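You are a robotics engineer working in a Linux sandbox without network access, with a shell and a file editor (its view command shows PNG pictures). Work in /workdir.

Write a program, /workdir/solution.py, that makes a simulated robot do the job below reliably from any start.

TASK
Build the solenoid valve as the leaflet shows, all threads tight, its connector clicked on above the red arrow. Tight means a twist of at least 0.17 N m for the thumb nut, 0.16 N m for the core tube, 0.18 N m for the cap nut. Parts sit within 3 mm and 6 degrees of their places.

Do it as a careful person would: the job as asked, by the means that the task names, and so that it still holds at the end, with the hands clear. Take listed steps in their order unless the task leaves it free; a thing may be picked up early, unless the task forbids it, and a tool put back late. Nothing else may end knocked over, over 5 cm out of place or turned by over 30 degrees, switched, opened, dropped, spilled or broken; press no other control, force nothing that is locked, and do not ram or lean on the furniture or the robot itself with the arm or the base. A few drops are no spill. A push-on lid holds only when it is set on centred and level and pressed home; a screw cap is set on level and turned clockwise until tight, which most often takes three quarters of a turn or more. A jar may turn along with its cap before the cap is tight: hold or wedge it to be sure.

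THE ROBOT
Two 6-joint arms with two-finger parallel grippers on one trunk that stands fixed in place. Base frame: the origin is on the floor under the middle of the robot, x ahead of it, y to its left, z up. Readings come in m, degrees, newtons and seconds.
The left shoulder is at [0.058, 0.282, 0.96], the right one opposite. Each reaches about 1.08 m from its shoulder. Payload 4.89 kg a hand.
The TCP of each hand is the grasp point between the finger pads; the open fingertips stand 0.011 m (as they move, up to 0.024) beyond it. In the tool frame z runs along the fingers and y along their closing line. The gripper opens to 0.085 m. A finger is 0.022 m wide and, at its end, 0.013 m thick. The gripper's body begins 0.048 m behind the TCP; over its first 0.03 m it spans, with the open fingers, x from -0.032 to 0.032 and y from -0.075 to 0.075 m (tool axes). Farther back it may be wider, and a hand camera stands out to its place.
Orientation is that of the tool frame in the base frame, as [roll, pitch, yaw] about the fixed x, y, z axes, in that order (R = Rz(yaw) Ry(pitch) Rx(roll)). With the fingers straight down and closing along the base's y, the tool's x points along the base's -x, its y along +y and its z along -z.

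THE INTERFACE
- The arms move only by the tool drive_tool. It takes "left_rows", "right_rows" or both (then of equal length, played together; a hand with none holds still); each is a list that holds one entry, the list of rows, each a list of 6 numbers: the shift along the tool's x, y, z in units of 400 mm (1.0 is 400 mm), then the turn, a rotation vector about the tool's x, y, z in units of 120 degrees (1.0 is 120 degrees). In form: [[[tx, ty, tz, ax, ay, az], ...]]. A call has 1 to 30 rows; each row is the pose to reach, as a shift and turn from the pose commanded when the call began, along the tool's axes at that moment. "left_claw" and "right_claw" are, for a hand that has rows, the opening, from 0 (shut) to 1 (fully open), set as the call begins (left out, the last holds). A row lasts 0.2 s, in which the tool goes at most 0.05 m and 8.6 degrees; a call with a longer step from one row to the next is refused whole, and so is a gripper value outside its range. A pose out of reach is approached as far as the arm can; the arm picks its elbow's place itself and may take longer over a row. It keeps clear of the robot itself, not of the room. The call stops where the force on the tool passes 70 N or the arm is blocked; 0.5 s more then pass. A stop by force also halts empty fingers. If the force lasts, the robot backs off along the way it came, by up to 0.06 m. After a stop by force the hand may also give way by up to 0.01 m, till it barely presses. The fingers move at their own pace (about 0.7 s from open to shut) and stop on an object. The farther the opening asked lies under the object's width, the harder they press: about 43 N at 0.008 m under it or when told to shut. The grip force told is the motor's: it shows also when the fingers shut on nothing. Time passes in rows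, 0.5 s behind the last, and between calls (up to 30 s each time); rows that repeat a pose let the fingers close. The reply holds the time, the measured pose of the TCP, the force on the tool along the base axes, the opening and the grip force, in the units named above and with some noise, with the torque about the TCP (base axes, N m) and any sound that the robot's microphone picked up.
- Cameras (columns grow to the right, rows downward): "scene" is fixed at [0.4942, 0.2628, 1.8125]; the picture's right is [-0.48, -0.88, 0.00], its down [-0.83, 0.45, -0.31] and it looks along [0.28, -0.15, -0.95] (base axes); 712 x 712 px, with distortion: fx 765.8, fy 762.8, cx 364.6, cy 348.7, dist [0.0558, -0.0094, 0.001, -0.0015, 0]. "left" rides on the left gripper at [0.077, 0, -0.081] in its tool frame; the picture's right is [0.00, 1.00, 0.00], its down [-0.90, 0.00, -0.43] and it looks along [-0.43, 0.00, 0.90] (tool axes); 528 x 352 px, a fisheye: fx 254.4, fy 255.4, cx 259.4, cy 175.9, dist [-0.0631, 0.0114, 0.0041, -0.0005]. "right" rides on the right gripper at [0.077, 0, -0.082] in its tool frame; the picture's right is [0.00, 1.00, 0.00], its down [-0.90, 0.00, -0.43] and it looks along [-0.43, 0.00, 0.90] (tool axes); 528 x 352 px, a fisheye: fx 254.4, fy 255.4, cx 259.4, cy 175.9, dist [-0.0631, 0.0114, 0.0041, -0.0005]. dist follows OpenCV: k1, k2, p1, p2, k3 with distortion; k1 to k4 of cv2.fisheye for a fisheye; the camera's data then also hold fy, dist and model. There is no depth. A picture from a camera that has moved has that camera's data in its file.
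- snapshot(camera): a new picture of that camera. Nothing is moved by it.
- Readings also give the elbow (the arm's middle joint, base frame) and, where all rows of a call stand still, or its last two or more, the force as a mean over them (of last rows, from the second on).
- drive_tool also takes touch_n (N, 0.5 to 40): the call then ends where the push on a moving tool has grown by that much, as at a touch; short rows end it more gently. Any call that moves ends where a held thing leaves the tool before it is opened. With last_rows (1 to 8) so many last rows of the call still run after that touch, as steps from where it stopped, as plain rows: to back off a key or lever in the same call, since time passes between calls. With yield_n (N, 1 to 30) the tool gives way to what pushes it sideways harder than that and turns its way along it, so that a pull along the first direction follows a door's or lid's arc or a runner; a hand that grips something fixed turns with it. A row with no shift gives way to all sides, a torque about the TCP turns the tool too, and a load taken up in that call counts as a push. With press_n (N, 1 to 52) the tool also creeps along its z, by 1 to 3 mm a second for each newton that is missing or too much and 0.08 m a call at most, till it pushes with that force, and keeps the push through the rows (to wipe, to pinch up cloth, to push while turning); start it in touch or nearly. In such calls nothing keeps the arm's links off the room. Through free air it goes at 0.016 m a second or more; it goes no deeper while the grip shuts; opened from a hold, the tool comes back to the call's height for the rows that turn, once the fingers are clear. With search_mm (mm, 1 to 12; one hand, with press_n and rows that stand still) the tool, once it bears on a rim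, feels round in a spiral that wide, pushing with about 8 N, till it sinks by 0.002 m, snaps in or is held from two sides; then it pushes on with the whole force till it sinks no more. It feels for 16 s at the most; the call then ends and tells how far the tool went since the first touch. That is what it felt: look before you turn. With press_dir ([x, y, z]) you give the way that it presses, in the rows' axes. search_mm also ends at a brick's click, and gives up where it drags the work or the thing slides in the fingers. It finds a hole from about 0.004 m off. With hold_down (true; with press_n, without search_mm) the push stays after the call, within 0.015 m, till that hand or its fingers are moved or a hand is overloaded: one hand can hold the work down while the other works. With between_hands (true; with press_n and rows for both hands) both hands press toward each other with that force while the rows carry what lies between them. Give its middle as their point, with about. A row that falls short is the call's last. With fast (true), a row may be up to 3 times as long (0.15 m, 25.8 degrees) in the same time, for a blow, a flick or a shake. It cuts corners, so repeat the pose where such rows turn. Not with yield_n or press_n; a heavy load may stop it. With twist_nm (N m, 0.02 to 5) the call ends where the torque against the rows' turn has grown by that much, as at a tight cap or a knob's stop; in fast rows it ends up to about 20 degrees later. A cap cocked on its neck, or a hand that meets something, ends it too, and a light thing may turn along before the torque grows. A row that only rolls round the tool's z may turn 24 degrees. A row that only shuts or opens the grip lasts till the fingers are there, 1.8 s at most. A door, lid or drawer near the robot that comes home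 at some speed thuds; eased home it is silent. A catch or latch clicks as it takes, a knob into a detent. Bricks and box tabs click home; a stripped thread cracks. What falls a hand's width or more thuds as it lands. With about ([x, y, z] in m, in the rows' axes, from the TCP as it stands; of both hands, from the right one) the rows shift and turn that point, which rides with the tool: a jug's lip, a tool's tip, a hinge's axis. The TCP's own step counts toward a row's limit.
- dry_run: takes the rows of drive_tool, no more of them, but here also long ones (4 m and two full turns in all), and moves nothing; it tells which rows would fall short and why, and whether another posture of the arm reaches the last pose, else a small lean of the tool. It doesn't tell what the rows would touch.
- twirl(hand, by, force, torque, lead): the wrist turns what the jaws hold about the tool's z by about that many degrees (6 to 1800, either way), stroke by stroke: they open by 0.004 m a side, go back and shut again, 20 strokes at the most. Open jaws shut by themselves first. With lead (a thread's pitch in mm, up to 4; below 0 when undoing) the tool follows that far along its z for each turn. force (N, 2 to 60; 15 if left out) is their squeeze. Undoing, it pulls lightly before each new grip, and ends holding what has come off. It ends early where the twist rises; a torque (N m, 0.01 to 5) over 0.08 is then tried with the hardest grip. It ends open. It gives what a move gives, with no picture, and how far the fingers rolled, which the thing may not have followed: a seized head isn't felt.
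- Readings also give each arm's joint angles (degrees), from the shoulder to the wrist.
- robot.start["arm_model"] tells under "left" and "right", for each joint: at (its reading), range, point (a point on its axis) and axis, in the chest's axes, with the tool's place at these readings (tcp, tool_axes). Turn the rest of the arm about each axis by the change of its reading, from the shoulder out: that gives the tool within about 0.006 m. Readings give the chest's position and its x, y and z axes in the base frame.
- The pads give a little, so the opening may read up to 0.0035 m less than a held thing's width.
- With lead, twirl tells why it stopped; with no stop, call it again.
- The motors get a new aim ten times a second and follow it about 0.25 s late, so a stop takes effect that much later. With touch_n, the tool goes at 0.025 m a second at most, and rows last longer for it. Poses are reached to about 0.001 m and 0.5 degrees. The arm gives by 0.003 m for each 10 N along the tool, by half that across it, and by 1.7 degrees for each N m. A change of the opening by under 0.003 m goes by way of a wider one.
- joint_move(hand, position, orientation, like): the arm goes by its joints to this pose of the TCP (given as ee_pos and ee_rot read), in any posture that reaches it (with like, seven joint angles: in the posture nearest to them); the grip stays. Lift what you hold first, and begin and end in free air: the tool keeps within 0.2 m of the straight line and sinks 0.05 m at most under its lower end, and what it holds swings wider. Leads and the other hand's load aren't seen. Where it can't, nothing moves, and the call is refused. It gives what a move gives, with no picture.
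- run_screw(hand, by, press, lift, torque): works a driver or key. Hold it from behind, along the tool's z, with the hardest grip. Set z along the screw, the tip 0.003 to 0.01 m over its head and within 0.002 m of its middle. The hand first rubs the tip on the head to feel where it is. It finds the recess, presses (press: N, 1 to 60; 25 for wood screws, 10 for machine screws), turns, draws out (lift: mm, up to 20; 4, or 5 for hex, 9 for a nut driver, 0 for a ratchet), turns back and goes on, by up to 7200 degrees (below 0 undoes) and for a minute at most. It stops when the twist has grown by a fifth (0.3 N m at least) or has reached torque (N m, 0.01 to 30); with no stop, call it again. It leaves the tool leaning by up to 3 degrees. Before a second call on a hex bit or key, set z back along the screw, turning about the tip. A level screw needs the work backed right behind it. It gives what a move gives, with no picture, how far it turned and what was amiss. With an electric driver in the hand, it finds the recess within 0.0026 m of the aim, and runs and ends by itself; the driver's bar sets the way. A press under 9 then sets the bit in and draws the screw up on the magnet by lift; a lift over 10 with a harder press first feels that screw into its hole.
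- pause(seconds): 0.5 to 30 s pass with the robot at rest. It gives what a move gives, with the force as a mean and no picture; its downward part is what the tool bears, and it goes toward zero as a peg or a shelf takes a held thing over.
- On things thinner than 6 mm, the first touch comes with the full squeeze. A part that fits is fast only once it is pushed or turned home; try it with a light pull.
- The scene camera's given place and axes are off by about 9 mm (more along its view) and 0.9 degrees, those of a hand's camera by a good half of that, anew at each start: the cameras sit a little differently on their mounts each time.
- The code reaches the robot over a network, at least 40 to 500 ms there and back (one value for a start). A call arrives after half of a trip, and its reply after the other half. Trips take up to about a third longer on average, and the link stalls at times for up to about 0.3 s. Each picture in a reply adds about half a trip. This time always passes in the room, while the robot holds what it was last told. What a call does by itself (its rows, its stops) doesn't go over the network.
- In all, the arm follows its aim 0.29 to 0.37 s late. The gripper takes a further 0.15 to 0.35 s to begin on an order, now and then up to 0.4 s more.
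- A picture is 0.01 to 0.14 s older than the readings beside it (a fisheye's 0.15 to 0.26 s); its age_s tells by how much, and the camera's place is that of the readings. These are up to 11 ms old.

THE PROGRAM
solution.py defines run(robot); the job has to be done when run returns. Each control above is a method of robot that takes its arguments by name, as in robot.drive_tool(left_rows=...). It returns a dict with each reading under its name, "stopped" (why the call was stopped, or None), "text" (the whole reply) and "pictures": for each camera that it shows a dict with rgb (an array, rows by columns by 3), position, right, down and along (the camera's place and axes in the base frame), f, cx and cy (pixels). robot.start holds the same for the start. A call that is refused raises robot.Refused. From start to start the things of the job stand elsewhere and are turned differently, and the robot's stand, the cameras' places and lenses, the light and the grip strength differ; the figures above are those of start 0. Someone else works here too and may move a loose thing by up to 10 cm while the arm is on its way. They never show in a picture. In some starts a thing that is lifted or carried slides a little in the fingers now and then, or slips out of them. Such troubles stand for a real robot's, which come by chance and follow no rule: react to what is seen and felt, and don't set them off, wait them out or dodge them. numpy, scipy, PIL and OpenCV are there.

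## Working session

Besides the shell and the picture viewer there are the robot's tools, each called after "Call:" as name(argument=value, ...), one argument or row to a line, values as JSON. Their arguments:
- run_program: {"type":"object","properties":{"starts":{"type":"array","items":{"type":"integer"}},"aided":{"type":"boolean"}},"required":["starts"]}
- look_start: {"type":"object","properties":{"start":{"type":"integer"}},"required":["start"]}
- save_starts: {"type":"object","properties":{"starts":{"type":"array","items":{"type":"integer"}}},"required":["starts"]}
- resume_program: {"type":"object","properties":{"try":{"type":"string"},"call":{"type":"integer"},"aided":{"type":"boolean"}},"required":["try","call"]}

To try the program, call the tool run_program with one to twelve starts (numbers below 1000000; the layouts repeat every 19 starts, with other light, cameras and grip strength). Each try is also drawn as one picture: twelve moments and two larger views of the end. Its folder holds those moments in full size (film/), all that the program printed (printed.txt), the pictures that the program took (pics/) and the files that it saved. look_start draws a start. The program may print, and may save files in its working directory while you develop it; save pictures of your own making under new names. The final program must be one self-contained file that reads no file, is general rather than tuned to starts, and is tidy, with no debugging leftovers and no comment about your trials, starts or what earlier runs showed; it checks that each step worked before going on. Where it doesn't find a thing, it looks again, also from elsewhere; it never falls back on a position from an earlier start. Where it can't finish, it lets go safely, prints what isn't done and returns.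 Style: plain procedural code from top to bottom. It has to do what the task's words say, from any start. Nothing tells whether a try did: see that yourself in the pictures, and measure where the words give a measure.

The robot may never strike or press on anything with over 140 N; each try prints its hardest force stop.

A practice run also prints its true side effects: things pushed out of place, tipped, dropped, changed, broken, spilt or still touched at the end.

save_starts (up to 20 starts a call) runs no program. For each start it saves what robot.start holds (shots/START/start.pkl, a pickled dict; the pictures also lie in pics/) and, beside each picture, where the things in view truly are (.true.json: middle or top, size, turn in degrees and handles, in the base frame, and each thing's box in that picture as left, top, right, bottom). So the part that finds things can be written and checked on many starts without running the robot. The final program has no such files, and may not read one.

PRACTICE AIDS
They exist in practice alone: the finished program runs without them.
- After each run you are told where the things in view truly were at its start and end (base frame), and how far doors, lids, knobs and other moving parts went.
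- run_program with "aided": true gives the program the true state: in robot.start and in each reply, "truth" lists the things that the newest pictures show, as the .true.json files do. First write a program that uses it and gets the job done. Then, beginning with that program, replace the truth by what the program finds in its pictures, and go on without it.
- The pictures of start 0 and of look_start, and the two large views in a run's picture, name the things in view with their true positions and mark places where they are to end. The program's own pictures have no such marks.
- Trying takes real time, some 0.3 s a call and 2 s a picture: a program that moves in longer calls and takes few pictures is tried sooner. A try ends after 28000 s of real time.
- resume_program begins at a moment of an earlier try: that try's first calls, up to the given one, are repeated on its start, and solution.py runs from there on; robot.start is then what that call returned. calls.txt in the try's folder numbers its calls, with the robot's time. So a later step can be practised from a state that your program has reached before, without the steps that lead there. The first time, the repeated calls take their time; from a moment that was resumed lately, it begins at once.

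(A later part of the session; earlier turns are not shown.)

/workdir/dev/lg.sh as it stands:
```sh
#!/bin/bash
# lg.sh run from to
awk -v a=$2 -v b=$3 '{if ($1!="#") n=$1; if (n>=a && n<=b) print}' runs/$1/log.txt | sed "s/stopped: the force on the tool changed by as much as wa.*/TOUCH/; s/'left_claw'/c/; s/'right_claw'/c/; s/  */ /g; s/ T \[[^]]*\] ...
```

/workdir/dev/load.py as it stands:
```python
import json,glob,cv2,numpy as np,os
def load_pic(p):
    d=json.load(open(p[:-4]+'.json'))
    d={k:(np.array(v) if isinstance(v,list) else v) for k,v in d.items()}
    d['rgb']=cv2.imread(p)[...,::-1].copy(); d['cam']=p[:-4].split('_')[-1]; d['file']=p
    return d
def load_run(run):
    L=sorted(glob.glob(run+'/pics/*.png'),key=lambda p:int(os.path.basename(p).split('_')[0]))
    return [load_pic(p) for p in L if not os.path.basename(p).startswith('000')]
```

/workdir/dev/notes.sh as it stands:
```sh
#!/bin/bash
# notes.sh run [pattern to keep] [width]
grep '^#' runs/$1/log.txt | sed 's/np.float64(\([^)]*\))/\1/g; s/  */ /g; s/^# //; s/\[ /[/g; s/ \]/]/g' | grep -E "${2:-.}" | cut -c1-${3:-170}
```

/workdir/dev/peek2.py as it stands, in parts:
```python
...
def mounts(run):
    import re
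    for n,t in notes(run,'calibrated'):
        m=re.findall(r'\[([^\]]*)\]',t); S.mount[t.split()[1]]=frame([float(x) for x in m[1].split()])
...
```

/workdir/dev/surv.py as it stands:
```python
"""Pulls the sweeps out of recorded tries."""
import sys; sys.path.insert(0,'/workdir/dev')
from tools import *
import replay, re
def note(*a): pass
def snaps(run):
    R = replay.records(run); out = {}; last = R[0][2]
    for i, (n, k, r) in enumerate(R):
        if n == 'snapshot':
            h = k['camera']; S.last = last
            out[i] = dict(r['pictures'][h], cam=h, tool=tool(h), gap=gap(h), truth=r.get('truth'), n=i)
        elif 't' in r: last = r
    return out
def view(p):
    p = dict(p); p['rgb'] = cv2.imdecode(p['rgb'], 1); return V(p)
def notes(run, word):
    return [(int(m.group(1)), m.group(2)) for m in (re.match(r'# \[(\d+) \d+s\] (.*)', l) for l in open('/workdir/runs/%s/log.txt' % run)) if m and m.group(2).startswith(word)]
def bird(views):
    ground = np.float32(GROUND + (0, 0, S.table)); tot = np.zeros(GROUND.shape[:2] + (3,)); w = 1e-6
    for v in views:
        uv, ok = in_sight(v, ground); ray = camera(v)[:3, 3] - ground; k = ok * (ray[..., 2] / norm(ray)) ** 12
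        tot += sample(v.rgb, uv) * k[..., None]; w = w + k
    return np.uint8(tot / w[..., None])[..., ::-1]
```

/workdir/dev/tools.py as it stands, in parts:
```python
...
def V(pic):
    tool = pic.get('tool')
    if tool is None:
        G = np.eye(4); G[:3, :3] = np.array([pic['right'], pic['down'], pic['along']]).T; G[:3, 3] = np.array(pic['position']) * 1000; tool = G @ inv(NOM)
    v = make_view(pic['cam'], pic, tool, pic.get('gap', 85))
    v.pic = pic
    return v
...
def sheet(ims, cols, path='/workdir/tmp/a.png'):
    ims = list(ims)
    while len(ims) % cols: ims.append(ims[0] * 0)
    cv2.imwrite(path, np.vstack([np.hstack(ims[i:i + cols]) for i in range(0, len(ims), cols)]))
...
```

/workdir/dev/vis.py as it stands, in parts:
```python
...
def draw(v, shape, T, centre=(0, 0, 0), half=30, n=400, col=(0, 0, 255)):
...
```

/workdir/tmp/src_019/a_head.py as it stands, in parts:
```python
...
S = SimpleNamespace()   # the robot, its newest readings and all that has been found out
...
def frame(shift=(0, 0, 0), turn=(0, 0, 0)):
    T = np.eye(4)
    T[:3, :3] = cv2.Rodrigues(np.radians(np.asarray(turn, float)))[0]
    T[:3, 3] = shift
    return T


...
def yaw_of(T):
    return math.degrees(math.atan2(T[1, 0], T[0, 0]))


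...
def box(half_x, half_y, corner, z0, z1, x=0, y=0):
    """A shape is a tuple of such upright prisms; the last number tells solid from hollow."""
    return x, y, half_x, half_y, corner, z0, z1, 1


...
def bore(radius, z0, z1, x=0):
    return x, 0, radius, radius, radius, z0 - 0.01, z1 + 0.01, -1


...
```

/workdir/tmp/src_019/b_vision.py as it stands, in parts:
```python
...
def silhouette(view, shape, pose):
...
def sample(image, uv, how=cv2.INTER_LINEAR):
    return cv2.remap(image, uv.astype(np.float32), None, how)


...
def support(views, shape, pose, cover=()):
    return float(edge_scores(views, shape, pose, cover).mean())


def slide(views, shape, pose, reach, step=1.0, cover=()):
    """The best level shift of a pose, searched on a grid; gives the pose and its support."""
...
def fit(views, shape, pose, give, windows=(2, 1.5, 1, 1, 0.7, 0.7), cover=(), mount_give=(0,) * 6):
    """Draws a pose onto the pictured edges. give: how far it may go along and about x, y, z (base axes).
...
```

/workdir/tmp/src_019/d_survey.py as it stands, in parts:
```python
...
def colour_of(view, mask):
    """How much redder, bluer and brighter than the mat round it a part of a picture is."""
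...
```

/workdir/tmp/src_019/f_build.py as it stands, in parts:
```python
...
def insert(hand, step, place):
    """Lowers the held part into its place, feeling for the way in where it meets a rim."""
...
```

```bash
cd /workdir; dev/notes.sh 019_start53 . 170 | head -60; cat dev/peek2.py | head -30
```

```text
[3 5s] wall -593.5 0.65 0.15 
[33 65s] seen valve body 0.57 [872.95 -99.03 740.] -176 0 <true [870. -94. 740.] yaw -176 tilt 0>
[50 114s] calibrated left [871.33 -93.62 738.96] -175.99 [-2.22 -1.2 5.2] [0.7 0.71 0.73 0.72 0.73 0.66 0.75 0.73] <true [870. -94. 740.] yaw -176 tilt 0>
[50 114s] arrow 1251 0 
[67 156s] calibrated right [870.05 -94.09 740.35] -176.28 [1.29 -1.95 -8.54] [0.76 0.74 0.73 0.7 0.74 0.72 0.71 0.72] <true [870. -94. 740.] yaw -176 tilt 0>
[67 156s] arrow 461 0 
[67 156s] seen diaphragm 0.88 [694.6 349.94 740.] 0 0 <true [694. 350. 740.] yaw 15 tilt 0>
[67 156s] seen coil 0.8 [741.58 9.35 740.] -177 0 <true [741. 10. 740.] yaw -177 tilt 0>
[67 156s] seen coil ring 0.79 [804.66 -280.73 740.] 0 0 <true [805. -280. 740.] yaw 45 tilt 0>
[67 156s] seen bonnet 0.66 [848.34 221.59 740.] -82 0 <true [848. 221. 740.] yaw -81 tilt 0>
[67 156s] seen cap nut 0.66 [726.27 -367.71 740.] 0 0 <true [726. -367. 740.] yaw 2 tilt 0>
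[67 156s] seen plunger 0.6 [662.66 -26.63 740.] 0 0 <true [663. -25. 740.] yaw 133 tilt 0>
[67 156s] seen core tube 0.55 [911.06 -272.36 740.] 0 0 <true [910. -273. 740.] yaw -20 tilt 0>
[67 156s] seen large spring 0.43 [866.54 369.17 740.] 0 0 <true [866. 368. 740.] yaw -115 tilt 0>
[67 156s] seen thumb nut 0.41 [922.35 345.87 740.] 0 0 <true [922. 345. 740.] yaw -76 tilt 0>
[67 156s] seen small spring 0.38 [751.32 101.4 740.] 0 0 <true [751. 101. 740.] yaw 138 tilt 0>
[67 156s] seen connector 0.32 [685.37 -124.22 740.] -57 0 <true [686. -124. 740.] yaw -56 tilt 0>
[67 156s] seen thumb nut 0.32 [941.3 99.81 740.] 0 0 <true [940. 99. 740.] yaw -121 tilt 0>
[74 207s] examined strainer 0.26 0.2 0.39 [-10.31 -9.21 -11.54 -28.23 26.67] 
[74 207s] searched strainer [659.29 568.5 740.] 26.85 False 
[81 228s] examined strainer 15.24 0.34 0.34 [-2.43 -51.81 -36.85 -29.92] 
[81 228s] searched strainer [704.43 -169.64 740.] 23.81 True 
[81 228s] drag right 16 180 0 [870.05 -94.09 773.14 3.72 0.] 
[84 242s] held valve body [-0.02 0. 33.55] 56.0 27.4 
[96 267s] sighted right [858.87 -95.9 740.35] -175.92 0.72 <true [858. -95. 740.] yaw -176 tilt 0>
[96 267s] arrow 296 0 
[96 267s] plan strainer build right [705.44 -172.22 774.71 100. 0.] 70.0 None 
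[100 275s] examined strainer 30.69 0.41 0.72 [2.9 -29.28 20.89 -12.81 22.53 4.6 -11.24] 
[100 275s] found strainer [706.32 -172.2 740.35] -0.0 0 <true [735. -156. 740.] yaw -88 tilt 0>
[100 275s] plan strainer build right [706.32 -172.2 775.06 100. 0.] 70.0 None 
[103 283s] TROUBLE strainer the fingers met something at the strainer 
[134 345s] seen valve body 0.59 [858.9 -94.5 740.] -176 0 <true [858. -95. 740.] yaw -176 tilt 0>
[134 345s] seen diaphragm 0.79 [694.33 350.03 740.] 0 0 <true [694. 350. 740.] yaw 15 tilt 0>
[134 345s] seen coil 0.74 [741.72 9.57 740.] -177 0 <true [741. 10. 740.] yaw -177 tilt 0>
[134 345s] seen coil ring 0.72 [804.64 -281.1 740.] 0 0 <true [805. -280. 740.] yaw 45 tilt 0>
[134 345s] seen bonnet 0.69 [848.2 221.61 740.] -81 0 <true [848. 221. 740.] yaw -81 tilt 0>
[134 345s] seen plunger 0.61 [663.36 -25.27 740.] 0 0 <true [663. -25. 740.] yaw 133 tilt 0>
[134 345s] seen cap nut 0.58 [726.11 -368.35 740.] 0 0 <true [726. -367. 740.] yaw 2 tilt 0>
[134 345s] seen core tube 0.54 [910.41 -272.82 740.] 0 0 <true [910. -273. 740.] yaw -20 tilt 0>
[134 345s] seen thumb nut 0.43 [922.99 345.66 740.] 0 0 <true [922. 345. 740.] yaw -76 tilt 0>
[134 345s] seen small spring 0.41 [751.65 101.66 740.] 0 0 <true [751. 101. 740.] yaw 138 tilt 0>
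[134 345s] seen connector 0.33 [685.27 -123.35 740.] -56 0 <true [686. -124. 740.] yaw -56 tilt 0>
[134 345s] seen large spring 0.32 [866.25 369.52 740.] 0 0 <true [866. 368. 740.] yaw -115 tilt 0>
[134 345s] seen thumb nut 0.29 [941.72 100.39 740.] 0 0 <true [940. 99. 740.] yaw -121 tilt 0>
[140 391s] examined strainer 14.76 0.34 0.34 [-4.1 -62.34 -26.62 -29.48] 
[140 391s] searched strainer [702.97 -169.12 740.] 32.3 True 
[140 391s] plan strainer build right [704.45 -171.6 774.71 100. 0.] 70.0 None 
[149 423s] sighted right [858.34 -95.8 740.35] -175.88 0.71 <true [858. -95. 740.] yaw -176 tilt 0>
[149 423s] arrow 293 0 
[157 443s] examined strainer 18.39 0.33 0.32 [-0.44 -72.3 11.19 -56.05 37.69 6.2 -24.21] 
[157 443s] found strainer [705.78 -172.05 740.35] -0.0 0 <true [735. -156. 740.] yaw -88 tilt 0>
[157 443s] plan strainer build right [705.78 -172.05 775.06 100. 0.] 70.0 None 
[160 454s] TROUBLE strainer the fingers met something at the strainer 
[191 519s] seen valve body 0.66 [859.12 -95.52 740.] 4 0 <true [858. -95. 740.] yaw -176 tilt 0>
[191 519s] seen diaphragm 0.8 [695.23 349.98 740.] 0 0 <true [694. 350. 740.] yaw 15 tilt 0>
[191 519s] seen coil ring 0.77 [804.83 -281.19 740.] 0 0 <true [805. -280. 740.] yaw 45 tilt 0>
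[191 519s] seen coil 0.77 [741.21 8.96 740.] -177 0 <true [741. 10. 740.] yaw -177 tilt 0>
[191 519s] seen cap nut 0.68 [726.48 -368.08 740.] 0 0 <true [726. -367. 740.] yaw 2 tilt 0>
[191 519s] seen bonnet 0.68 [848.03 221.67 740.] 99 0 <true [848. 221. 740.] yaw -81 tilt 0>
[191 519s] seen plunger 0.55 [662.13 -26.44 740.] 0 0 <true [663. -25. 740.] yaw 133 tilt 0>
"""peek2.py run:name:n,n ...: crops round the true place of a part"""
import sys; sys.path.insert(0,'/workdir/dev')
from surv import *
import functools
SN=functools.lru_cache(None)(snaps)
def mounts(run):
    import re
    for n,t in notes(run,'calibrated'):
        m=re.findall(r'\[([^\]]*)\]',t); S.mount[t.split()[1]]=frame([float(x) for x in m[1].split()])
def crop(run,name,k,half=28,n=250):
    P=SN(run); p=P[k]; v=view(p); mounts(run)
    ts=[t for t in p['truth'] if nm(t)==name]
    if not ts: return np.zeros((n,n,3),np.uint8)
    t=min(ts,key=lambda t:apart(np.array(t['centre'])*1000,v.tool[:3,3]))
    return draw(v,None,frame(np.array(t['centre'])*1000),(0,0,0),half,n,text='%s %d t%.0f'%(run[-2:],k,t['tilt']))
if __name__=='__main__':
    ims=[]
    for a in sys.argv[1:]:
        run,name,ns=a.split(':'); ims+=[crop(run,name,int(k)) for k in ns.split(',')]
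    sheet(ims,min(6,len(ims)))
```

```bash
cd /workdir; cat > dev/pics.py <<'E'
"""pics.py run:n,n ... : whole snapshots"""
import sys; sys.path.insert(0,'/workdir/dev')
from surv import *
ims=[]
for a in sys.argv[1:]:
    run,ns=a.split(':'); P=snaps(run)
    for k in ns.split(','):
        k=min(P,key=lambda i:abs(i-int(k))); im=cv2.imdecode(P[k]['rgb'],1)[...,::-1].copy(); im=np.uint8(255*(im/255)**0.8)
        cv2.putText(im,'%s %d'%(run[-2:],k),(3,15),0,0.5,(0,255,255),1); ims.append(im)
sheet(ims,min(3,len(ims)))
E
python3 dev/pics.py 019_start53:77,79,81 019_start64:153,157,630
```

```text
(no output)
```

View /workdir/tmp/a.png

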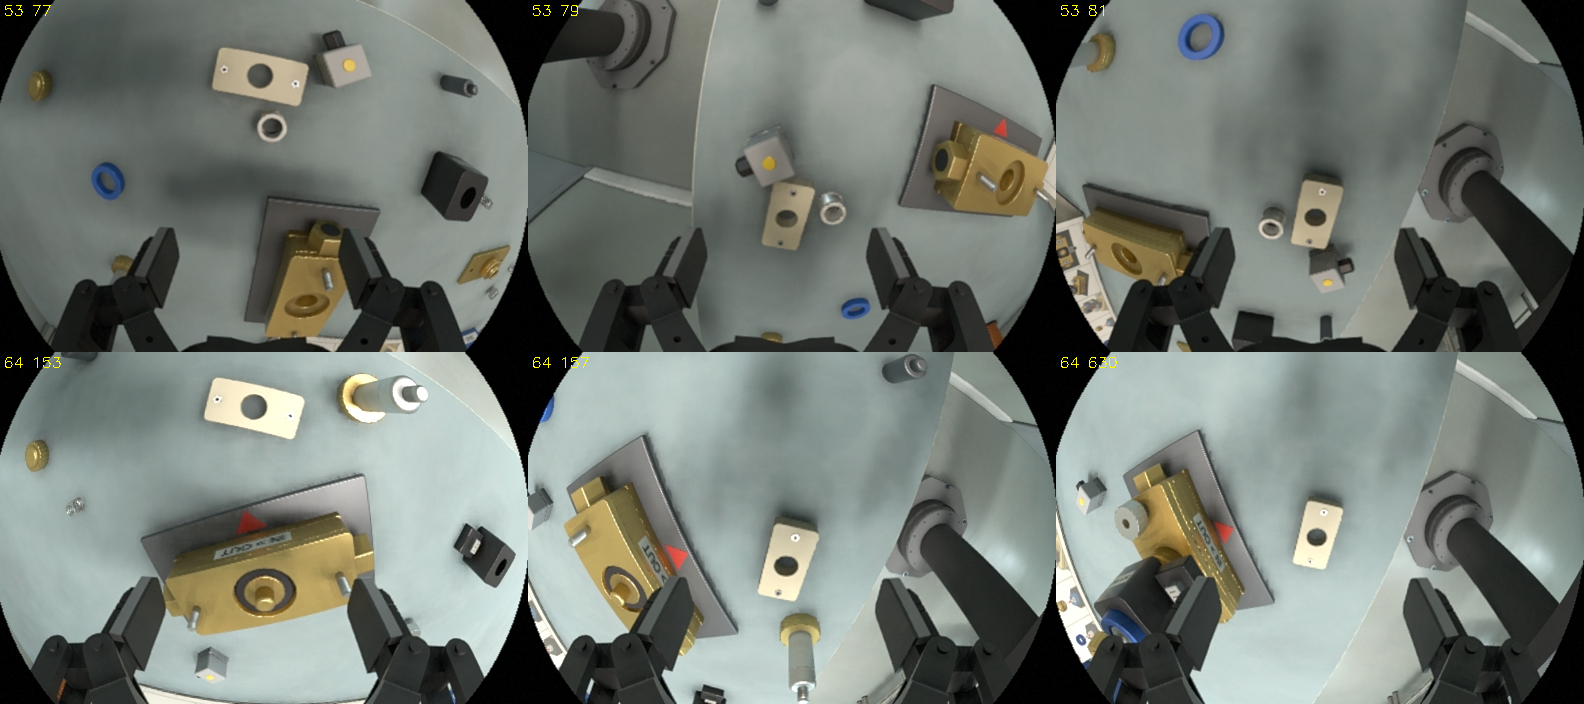

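```bash
cd /workdir; cat > tmp/x.py <<'E'
import sys; sys.path.insert(0,'/workdir/dev')
from tools import *
ims=[]
for k in range(19):
    p=load_pic('/workdir/shots/%d/pics/000_scene.png'%k)
    g=np.stack(np.meshgrid(np.arange(750,-760,-3.8),np.arange(1330,520,-3.8)),-1); P=np.dstack([g[...,1],g[...,0],np.full(g.shape[:2],745.)])/1000
    R=np.array([p['right'],p['down'],p['along']]); Q=(P-p['position'])@R.T
    uv=cv2.projectPoints(Q.reshape(-1,3),np.zeros(3),np.zeros(3),np.array([[p['f'],0,p['cx']],[0,p['fy'],p['cy']],[0,0,1]]),np.array(p['dist'],float))[0].reshape(*g.shape)
    im=sample(p['rgb'],uv)[...,::-1].copy(); cv2.putText(im,str(k),(3,15),0,0.5,(0,255,255),1); ims.append(im)
sheet(ims,4)
E
python3 tmp/x.py
```

```text
(no output)
```

View /workdir/tmp/a.png

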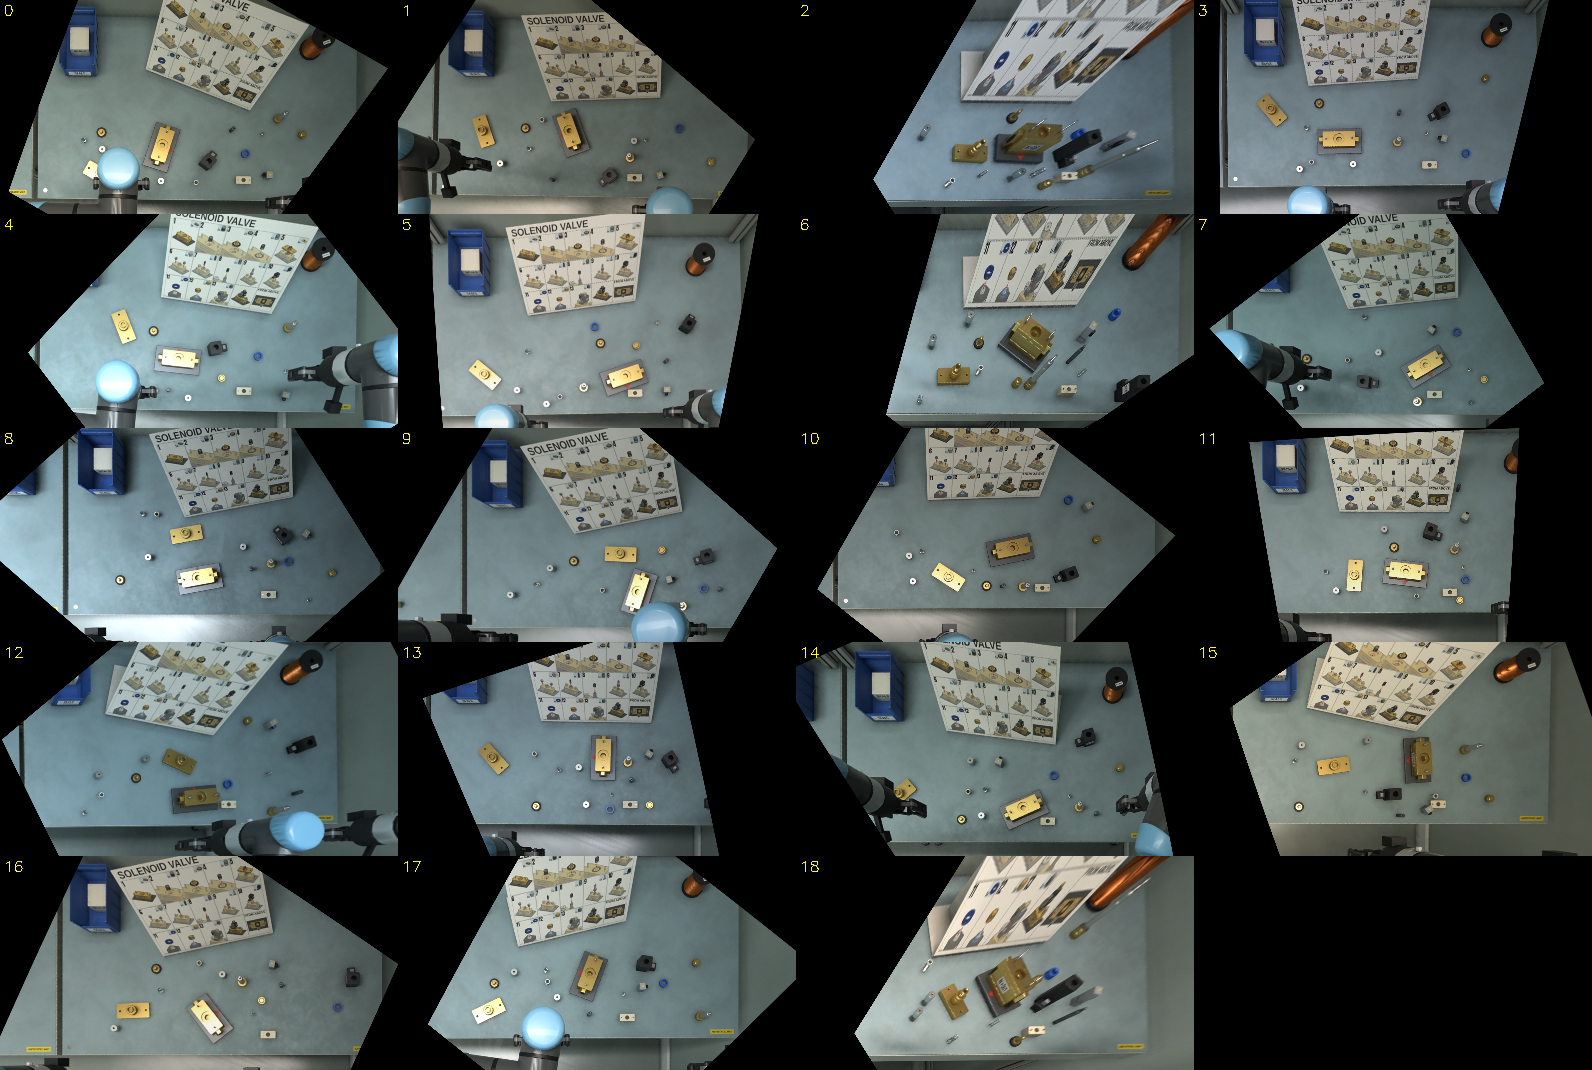

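```bash
cd /workdir; export OMP_NUM_THREADS=1; cat > tmp/x.py <<'E'
import sys; sys.path.insert(0,'/workdir/dev')
from peek2 import *
S.wall=-650; S.trim=0
ims=[]
for run,ks,pl in (('019_start53',(77,79,81),(704,-169)),('019_start64',(153,157,630),(655,-168))):
    P=snaps(run); mounts(run); views=[view(P[min(P,key=lambda i:abs(i-k))]) for k in ks]
    res=[]
    for hx in (28,29,30,31,32):
      for hy in (14,15,16):
        for h in (4,8,12,16,20):
            sh=(box(hx,hy,3,0,h),bore(8.3,0,h)); pose=frame((*pl,740),(0,0,90))
            pose=fit(views,sh,slide(views,sh,pose,8)[0],(3,3,0,0,0,3),(3,2,1.5,1)); res.append((support(views,sh,pose),hx,hy,h,pose))
    res.sort(key=lambda r:-r[0])
    for r in res[:4]: print(r[:4],r[4][:3,3],yaw_of(r[4]))
    _,hx,hy,h,pose=res[0]; sh=(box(hx,hy,3,0,h),bore(8.3,0,h))
    for v in views: ims.append(draw(v,sh,pose,(0,0,h/2),45,260))
    print(np.mean([colour_of(v,silhouette(v,sh,pose)) for v in views],0))
sheet(ims,6)
E
python3 tmp/x.py
```

```text
(0.5853735867004812, 28, 14, 16) [ 706.17 -170.19  740.  ] 90.48376506884667
(0.5551810370941599, 29, 14, 16) [ 706.17 -170.42  740.  ] 90.58615114556433
(0.4971750978047285, 30, 14, 16) [ 706.17 -170.2   740.  ] 90.65855204622113
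(0.4926555266992857, 28, 14, 20) [ 705.52 -169.79  740.  ] 90.78327232402218
[ 0.14 -0.14  0.25]
(0.8334709064343792, 28, 14, 16) [ 656.48 -170.    740.  ] 89.96057877779431
(0.7626647303235893, 29, 14, 16) [ 656.49 -169.49  740.  ] 90.05709325739265
(0.7504114634711676, 28, 14, 12) [ 656.19 -168.26  740.  ] 89.89950908071008
(0.7489939490701626, 29, 14, 12) [ 656.2  -168.31  740.  ] 89.9239177548849
[ 0.14 -0.14  0.19]
```

View /workdir/tmp/a.png

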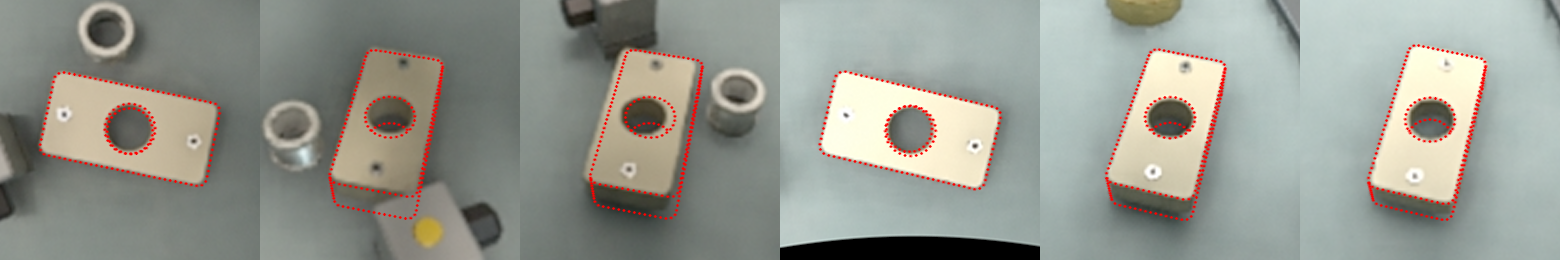

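```bash
cd /workdir; for r in 49 40 43 53 57 61 63 64; do echo "== $r"; dev/notes.sh 019_start$r 'examined|searched|found' 150 | sed 's/ yaw.*//; s/\[[0-9]* [0-9]*s\] //' | awk '/^examined/{e=$0; next} {print e " | " $0}' | sed 's/examined //; s/found [a-z ]*//; s/searched [a-z ]*/S /' | sed 's/\[[-0-9. ]*\] *|/|/' | cut -c1-110 ; done 2>&1 | awk '{ if ($0 ~ /^==/ || $0 ~ / S \[/ || $0 ~ /spring|strainer|thumb|cap nut|plunger/) print}'
```

```text
== 49
strainer 97.99 0.71 0.93 | [690.32 -91.64 739.09] -0.0 0 <true [690. -92. 740.]
large spring 53.28 0.45 1.0 | [785.93 252.73 739.09] -0.0 0 <true [786. 252. 740.]
thumb nut 97.16 0.62 0.94 | [943.85 29.22 739.09] 0.0 0 <true [943. 29. 740.]
thumb nut 72.08 0.52 0.97 | [878.21 100.95 739.09] 0.0 0 <true [877. 100. 740.]
thumb nut 53.89 0.49 1.0 | [712.32 212.41 739.09] -0.0 0 <true [712. 212. 740.]
plunger 15.1 0.31 0.52 | S [1105.77 366.96 740.] 15.42 True 
== 40
strainer 216.17 0.71 0.99 | [691.53 199.91 739.42] -0.0 0 <true [692. 200. 740.]
large spring 64.2 0.51 1.0 | [671.55 -162.3 739.91] -0.0 0 <true [672. -162. 740.]
thumb nut 104.48 0.77 0.95 | [659.51 -75.46 739.91] 0.0 0 <true [660. -76. 740.]
thumb nut 96.82 0.74 0.94 | [816.68 257.48 739.42] 0.0 0 <true [817. 257. 740.]
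plunger 47.87 0.7 0.74 | [1052.69 -388.41 739.91] -0.0 0 <true [1052. -388. 740.]
plunger 84.3 0.77 0.88 | [940.56 -399.55 739.91] -0.0 0 <true [940. -399. 740.]
small spring 53.33 0.57 1.0 | [669.42 39.36 739.91] -0.0 0 <true [670. 39. 740.]
cap nut 105.37 0.65 0.95 | [629.55 -193.5 739.91] -0.0 0 <true [629. -194. 740.]
== 43
strainer 97.04 0.68 0.97 | [643.92 118.13 739.56] 0.0 0 <true [645. 119. 740.]
large spring 59.36 0.49 0.99 | [819.68 240.34 739.56] -0.0 0 <true [820. 241. 740.]
thumb nut 98.89 0.74 0.94 | [617.47 170.69 739.18] 0.0 0 <true [617. 170. 740.]
thumb nut 92.38 0.69 1.0 | [670.85 279.41 739.56] -0.0 0 <true [672. 280. 740.]
plunger 53.77 0.56 0.94 | [776.37 -291.1 739.18] -0.0 0 <true [776. -291. 740.]
small spring 9.91 0.26 0.99 | [929.23 -261.45 739.18] -0.0 0 <true [928. -263. 740.]
coil 579.67 0.72 1.0 | S [919.54 -380.95 740.] 195.14 True 
cap nut 100.77 0.7 0.8 | [839.97 -178.3 739.18] -0.0 0 <true [840. -179. 740.]
== 53
strainer 0.26 0.2 0.39 | S [659.29 568.5 740.] 26.85 False 
strainer 15.24 0.34 0.34 | S [704.43 -169.64 740.] 23.81 True 
strainer 30.69 0.41 0.72 | [706.32 -172.2 740.35] -0.0 0 <true [735. -156. 740.]
strainer 14.76 0.34 0.34 | S [702.97 -169.12 740.] 32.3 True 
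strainer 18.39 0.33 0.32 | [705.78 -172.05 740.35] -0.0 0 <true [735. -156. 740.]
strainer 2.2 0.21 0.92 | S [684.53 -123.04 740.] 46.22 False 
strainer 2.07 0.21 0.83 | S [637.53 14.02 740.] 38.56 False 
strainer -6.27 0.17 0.74 | S [845.97 608.62 740.] 28.33 False 
strainer 4.94 0.23 0.72 | S [873.08 608.85 740.] 22.81 False 
strainer 14.12 0.33 0.33 | S [702.85 -169.3 740.] 21.72 True 
strainer 11.82 0.26 0.94 | S [683.87 -122.99 740.] 44.25 False 
== 57
strainer 102.46 0.72 0.97 | [642.87 7.77 739.38] -0.0 0 <true [643. 8. 740.]
large spring 44.76 0.42 0.99 | [796.32 425.92 739.38] 0.0 0 <true [797. 426. 740.]
thumb nut 71.74 0.65 0.84 | [645.81 138.35 739.38] -0.0 0 <true [647. 139. 740.]
thumb nut 55.85 0.5 1.0 | [761.06 356.15 739.38] -0.0 0 <true [761. 356. 740.]
plunger 70.87 0.64 0.95 | [841.49 -124.27 740.19] -0.0 0 <true [841. -124. 740.]
plunger 101.55 0.66 0.97 | [821.44 -20.85 739.38] 0.0 0 <true [821. -20. 740.]
small spring 48.62 0.54 0.99 | [829.63 -240.15 740.19] 0.0 0 <true [829. -241. 740.]
small spring 13.72 0.29 0.97 | [815.35 -23.84 739.38] -0.0 0 <true [815. -23. 740.]
cap nut 113.1 0.67 0.96 | [828.2 -389.5 740.19] 0.0 0 <true [828. -390. 740.]
cap nut 97.89 0.54 0.91 | [737.71 -143.67 739.38] -0.0 0 <true [738. -143. 740.]
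== 61
strainer 98.53 0.69 0.98 | [696.35 323.24 739.5] 0.0 0 <true [697. 323. 740.]
large spring 35.34 0.37 0.98 | [753.49 312.08 739.5] -0.0 0 <true [754. 313. 740.]
thumb nut 60.62 0.53 0.96 | [649.91 165.65 739.5] 0.0 0 <true [651. 166. 740.]
thumb nut 69.96 0.67 0.79 | [624.96 40.17 739.5] 0.0 0 <true [626. 41. 740.]
plunger 71.58 0.65 0.94 | [654.25 112.02 739.5] 0.0 0 <true [655. 113. 740.]
small spring 39.7 0.47 0.98 | [731.89 -328.88 740.27] 0.0 0 <true [732. -330. 740.]
cap nut 74.73 0.55 0.8 | [701.98 -85.98 739.5] 0.0 0 <true [702. -86. 740.]
== 63
strainer 102.63 0.71 0.98 | [728.96 60.68 740.78] 0.0 0 <true [729. 61. 740.]
large spring 66.89 0.5 0.99 | [622.85 282.77 740.78] 0.0 0 <true [623. 282. 740.]
thumb nut 83.98 0.55 0.96 | [914.52 101.23 739.09] 0.0 0 <true [913. 102. 740.]
thumb nut 78.05 0.59 0.87 | [778.7 80.92 740.78] 0.0 0 <true [779. 81. 740.]
thumb nut 78.44 0.65 0.91 | [830.98 237.23 739.09] -0.0 0 <true [831. 238. 740.]
thumb nut 61.29 0.52 0.83 | [720.47 159.83 740.78] 0.0 0 <true [721. 160. 740.]
plunger 90.85 0.74 0.96 | [769.48 -280.58 740.78] -0.0 0 <true [769. -281. 740.]
small spring 50.58 0.54 0.99 | [721.62 -324.92 740.78] -0.0 0 <true [722. -325. 740.]
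cap nut 101.07 0.57 0.87 | [686.66 -83.32 740.78] 0.0 0 <true [686. -83. 740.]
== 64
strainer 98.61 0.68 0.99 | [781.21 157.57 739.39] 0.0 0 <true [782. 157. 740.]
large spring 46.46 0.45 0.57 | S [655.09 -168.62 740.] 59.36 True 
large spring 43.8 0.39 0.53 | [655.8 -171.81 740.78] 0.0 0 <true [881. 64. 740.]
large spring 57.11 0.33 0.97 | [881. 64.04 739.39] -0.0 0 <true [881. 64. 740.]
thumb nut 76.08 0.56 0.91 | [810.82 40.21 740.78] 0.0 0 <true [810. 40. 740.]
thumb nut 90.57 0.68 0.99 | [675.95 328.95 739.39] -0.0 0 <true [676. 328. 740.]
plunger 72.31 0.64 0.97 | [625.46 -306.18 740.78] -0.0 0 <true [625. -306. 740.]
small spring 29.94 0.41 0.99 | [750.69 -301.01 740.78] -0.0 0 <true [750. -301. 740.]
cap nut 76.44 0.53 0.88 | [713.03 -356.58 740.78] 0.0 0 <true [712. -357. 740.]
cap nut 35.49 0.39 0.58 | S [607.4 -500.82 740.] 34.17 True 
cap nut -4.32 0.18 0.76 | S [603.31 651.3 740.] 33.35 False 
cap nut 43.34 0.36 0.6 | S [656.31 -168.36 740.] 28.88 True 
cap nut 43.36 0.33 0.57 | [655.69 -170.1 740.78] -0.0 0 <true [762. -136. 874.]
cap nut 51.99 0.4 0.61 | S [655.73 -169.99 740.] 27.55 True 
cap nut 55.92 0.39 0.54 | [654.97 -170.51 740.78] -0.0 0 <true [762. -136. 874.]
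cap nut 14.12 0.27 0.58 | S [604.74 -543.9 740.] 22.1 True 
cap nut 9.22 0.23 0.85 | S [607.98 649.74 740.] 47.59 False 
```

```bash
cd /workdir; dev/notes.sh 019_start64 . 170 | grep -v " seen " | awk -F'[][ ]' '$2>=100 && $2<=200 || $2>=520 && $2<=590'; dev/lg.sh 019_start64 535 552 170
```

```text
[100 267s] examined diaphragm 279.74 0.9 0.95 [35.4 66. -12.71] 
[100 267s] found diaphragm [788. 316.03 739.39] -0.0 0 <true [788. 315. 740.] yaw -45 tilt 0>
[100 267s] plan diaphragm build left [788. 316.03 771.99 -70. 0.] -60.0 None 
[103 274s] held diaphragm [0.32 0. 32.21] 12.1 19.2 
[107 284s] hold diaphragm slid 0.0 alike 0.83 0.83 fit [-0.04 -0.09 -0.26] yaw 0.0 <true [760. -136. 798.] yaw -35 tilt 0>
[107 284s] valve [0.23 -0.1] yaw 0.16 sup 0.67 
[111 294s] down diaphragm aimed [-0.46 -0.12] at [-0.66 0.08] over stop 0.2 [0.1 0. -0.2] True 
[117 304s] inspected diaphragm [0.25 -0.64 0.36] tilt 0.3 yaw -0.0 [0.86 0.83 0.66 0.31 0.16] <true [760. -137. 774.] yaw -35 tilt 0>
[117 304s] plan large spring restage left [942.4 94.34 769.76 20. 15.] None [875.3 98.29 769.76 20. 15.] 
[121 314s] examined large spring -1.01 0.19 0.92 [-61.32 -9.75 -31.17] 
[121 314s] TROUBLE large spring the large spring is not where it seemed to be 
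[157 430s] examined large spring 46.46 0.45 0.57 [9.27 6.9 -44.29 -45.57 30.6 -31.92] 
[157 430s] searched large spring [655.09 -168.62 740.] 59.36 True 
[157 430s] plan large spring build right [655.61 -171.04 767.74 100. 0.] 70.0 None 
[166 465s] sighted right [761.39 -136.39 740.78] -58.85 0.8 <true [761. -136. 740.] yaw -59 tilt 0>
[166 465s] arrow 255 0 
[174 487s] examined large spring 43.8 0.39 0.53 [5.17 0.71 -67.75 -87.83 38.74 -57.76] 
[174 487s] found large spring [655.8 -171.81 740.78] 0.0 0 <true [881. 64. 740.] yaw 162 tilt 0>
[174 487s] plan large spring build right [655.8 -171.81 768.52 100. 0.] 70.0 None 
[177 499s] TROUBLE large spring the fingers met something at the large spring 
[520 1774s] examined cap nut 76.44 0.53 0.88 [] 
[520 1774s] found cap nut [713.03 -356.58 740.78] 0.0 0 <true [712. -357. 740.] yaw -139 tilt 0>
[520 1774s] plan cap nut build right [713.03 -356.58 766.55 50. 0.] 40.0 None 
[523 1781s] held cap nut [-0.44 0. 25.72] 27.7 20.2 
[527 1790s] hold cap nut slid 0.0 alike 0.56 0.58 fit [-0.08 -0.34 -0.42] yaw 0.0 <true [762. -137. 895.] yaw -149 tilt 0>
[527 1790s] valve [0.48 -0.11] yaw 0.32 sup 0.65 
[532 1801s] down cap nut aimed [-0.26 0.03] at [-0.16 0.23] over stop 1.7 [-0.2 0.4 0.2] True 
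[546 1824s] hold cap nut slid 0.0 alike 0.06 0.31 fit [-0.11 -0.14 -0.93] yaw 0.0 <true [762. -136. 874.] yaw -155 tilt 0>
[546 1824s] valve [0.44 0.05] yaw 0.27 sup 0.64 
[548 1829s] TROUBLE cap nut the cap nut is not in the fingers 
[585 1946s] examined cap nut 35.49 0.39 0.58 [] 
[585 1946s] searched cap nut [607.4 -500.82 740.] 34.17 True 
[585 1946s] TROUBLE cap nut no way to take hold of the cap nut 
535 1806.1 r {'press_n': 3} 4 [ 0.5 -0.9 -0. 0. 0. 0. ] -> [ 761.2 -136.1 900.6] [180.0, 0.4, -139.9] F [0.0, 1.8, 2.7] g 27.1 20.5 
536 1807.9 r {'press_n': 3} 4 [-0.8 -0.1 0. 0. 0. 0. ] -> [ 761.3 -136.1 900.6] [179.9, 0.2, -140.0] F [-2.7, -0.2, 0.9] g 27.1 19.8 
537 1809.6 r {'press_n': 3} 4 [ 0.6 0.3 -0. 0. 0. 0. ] -> [ 761.2 -136.2 900.6] [179.8, 0.4, -140.0] F [0.4, 2.5, 3.1] g 27.1 20.3 
538 1811.3 r {'press_n': 3} 4 [-0.4 -0.1 0. 0. 0. 0. ] -> [ 761.3 -136.1 900.6] [179.9, 0.2, -140.0] F [-3.6, 0.2, 2.1] g 27.1 19.5 
539 1813.1 r {'press_n': 3} 4 [ 0.3 0.6 -0. 0. 0. 0. ] -> [ 761.2 -136.1 900.5] [180.0, 0.3, -140.0] F [-1.1, -0.3, 2.2] g 27.1 20.3 
540 1814.8 r {'press_n': 3} 4 [ 1.2 -0.8 -0. 0. 0. 0. ] -> [ 761.2 -136.1 900.5] [180.0, 0.4, -140.0] F [-0.4, 3.5, 2.2] g 27.1 19.9 
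541 1816.5 r {'press_n': 3} 4 [-0.6 0.3 0. 0. 0. 0. ] -> [ 761.2 -136.1 900.5] [180.0, 0.3, -140.0] F [-0.6, 3.1, 1.7] g 27.1 19.6 
542 1818.3 r {'press_n': 3} 4 [-0.1 0.7 0. 0. 0. 0. ] -> [ 761.2 -136.1 900.5] [180.0, 0.3, -140.0] F [0.0, 1.5, 2.5] g 27.1 19.7 
543 1820.0 r {'press_n': 3} 4 [ 0.4 -1.8 -0. 0. 0. 0. ] -> [ 761.2 -136.2 900.5] [179.9, 0.4, -139.9] F [-0.8, 4.8, 3.1] g 27.1 20.0 
544 1821.8 r {'press_n': 3} 4 [-0.8 0.9 0. 0. 0. 0. ] -> [ 761.2 -136.2 900.5] [179.9, 0.4, -139.9] F [0.5, 3.3, 2.6] g 27.1 19.7 
545 1824.1 r 8 [ -0.1 0. -20.5 0. 0. 0. ] -> [ 762.7 -137.6 918.9] [179.9, 0.3, -140.0] F [-0.3, -0.4, 0.9] g 18.5 0.1 stopped in row 8 (right hand): the held thing left 
546 1824.1 snap r 
# [546 1824s] hold cap nut slid 0.0 alike 0.06 0.31 fit [-0.11 -0.14 -0.93] yaw 0.0 <true [ 762. -136. 874.] yaw -155 tilt 0>
# [546 1824s] valve [0.44 0.05] yaw 0.27 sup 0.64 
547 1826.3 r 3 [0.2 1.6 0. 0. 0. 0. ] -> [ 761.3 -135.7 918.9] [179.9, 0.3, -140.0] F [-1.0, 0.1, -0.1] g 18.5 0.0 
548 1829.2 r {'touch_n': 3} 12 [ 0.1 -0. 13.7 0. 0. 0. ] -> [ 761.4 -135.9 909.6] [179.9, 0.3, -140.0] F [0.1, 0.5, 1.8] g 18.5 0.8 stopped in row 10 (right hand): the fo
# [548 1829s] TROUBLE cap nut the cap nut is not in the fingers 
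549 1830.5 r 2 [-0. 0. -5.4 0. 0. 0. ] -> [ 761.4 -135. 915.4] [179.9, 0.3, -140.0] F [-0.6, 0.3, 0.4] g 18.3 0.1 
550 1834.8 r {c: 1.0} 16 [411. 25.5 -66.7 0.2 0.3 40. ] -> [ 430.3 -381. 980. ] [179.9, -0.1, 179.9] F [-0.7, -0.62, 0.18] g 85.1 0.1 
551 1839.0 l {c: 1.0} 16 [-233.6 140.7 78.8 0.2 -0.2 -89.8] -> [659.4 521.3 900. ] [179.9, -0.2, -90.1] F [0.64, 0.17, 0.3] g 84.7 0.2 
552 1839.0 snap l 
```

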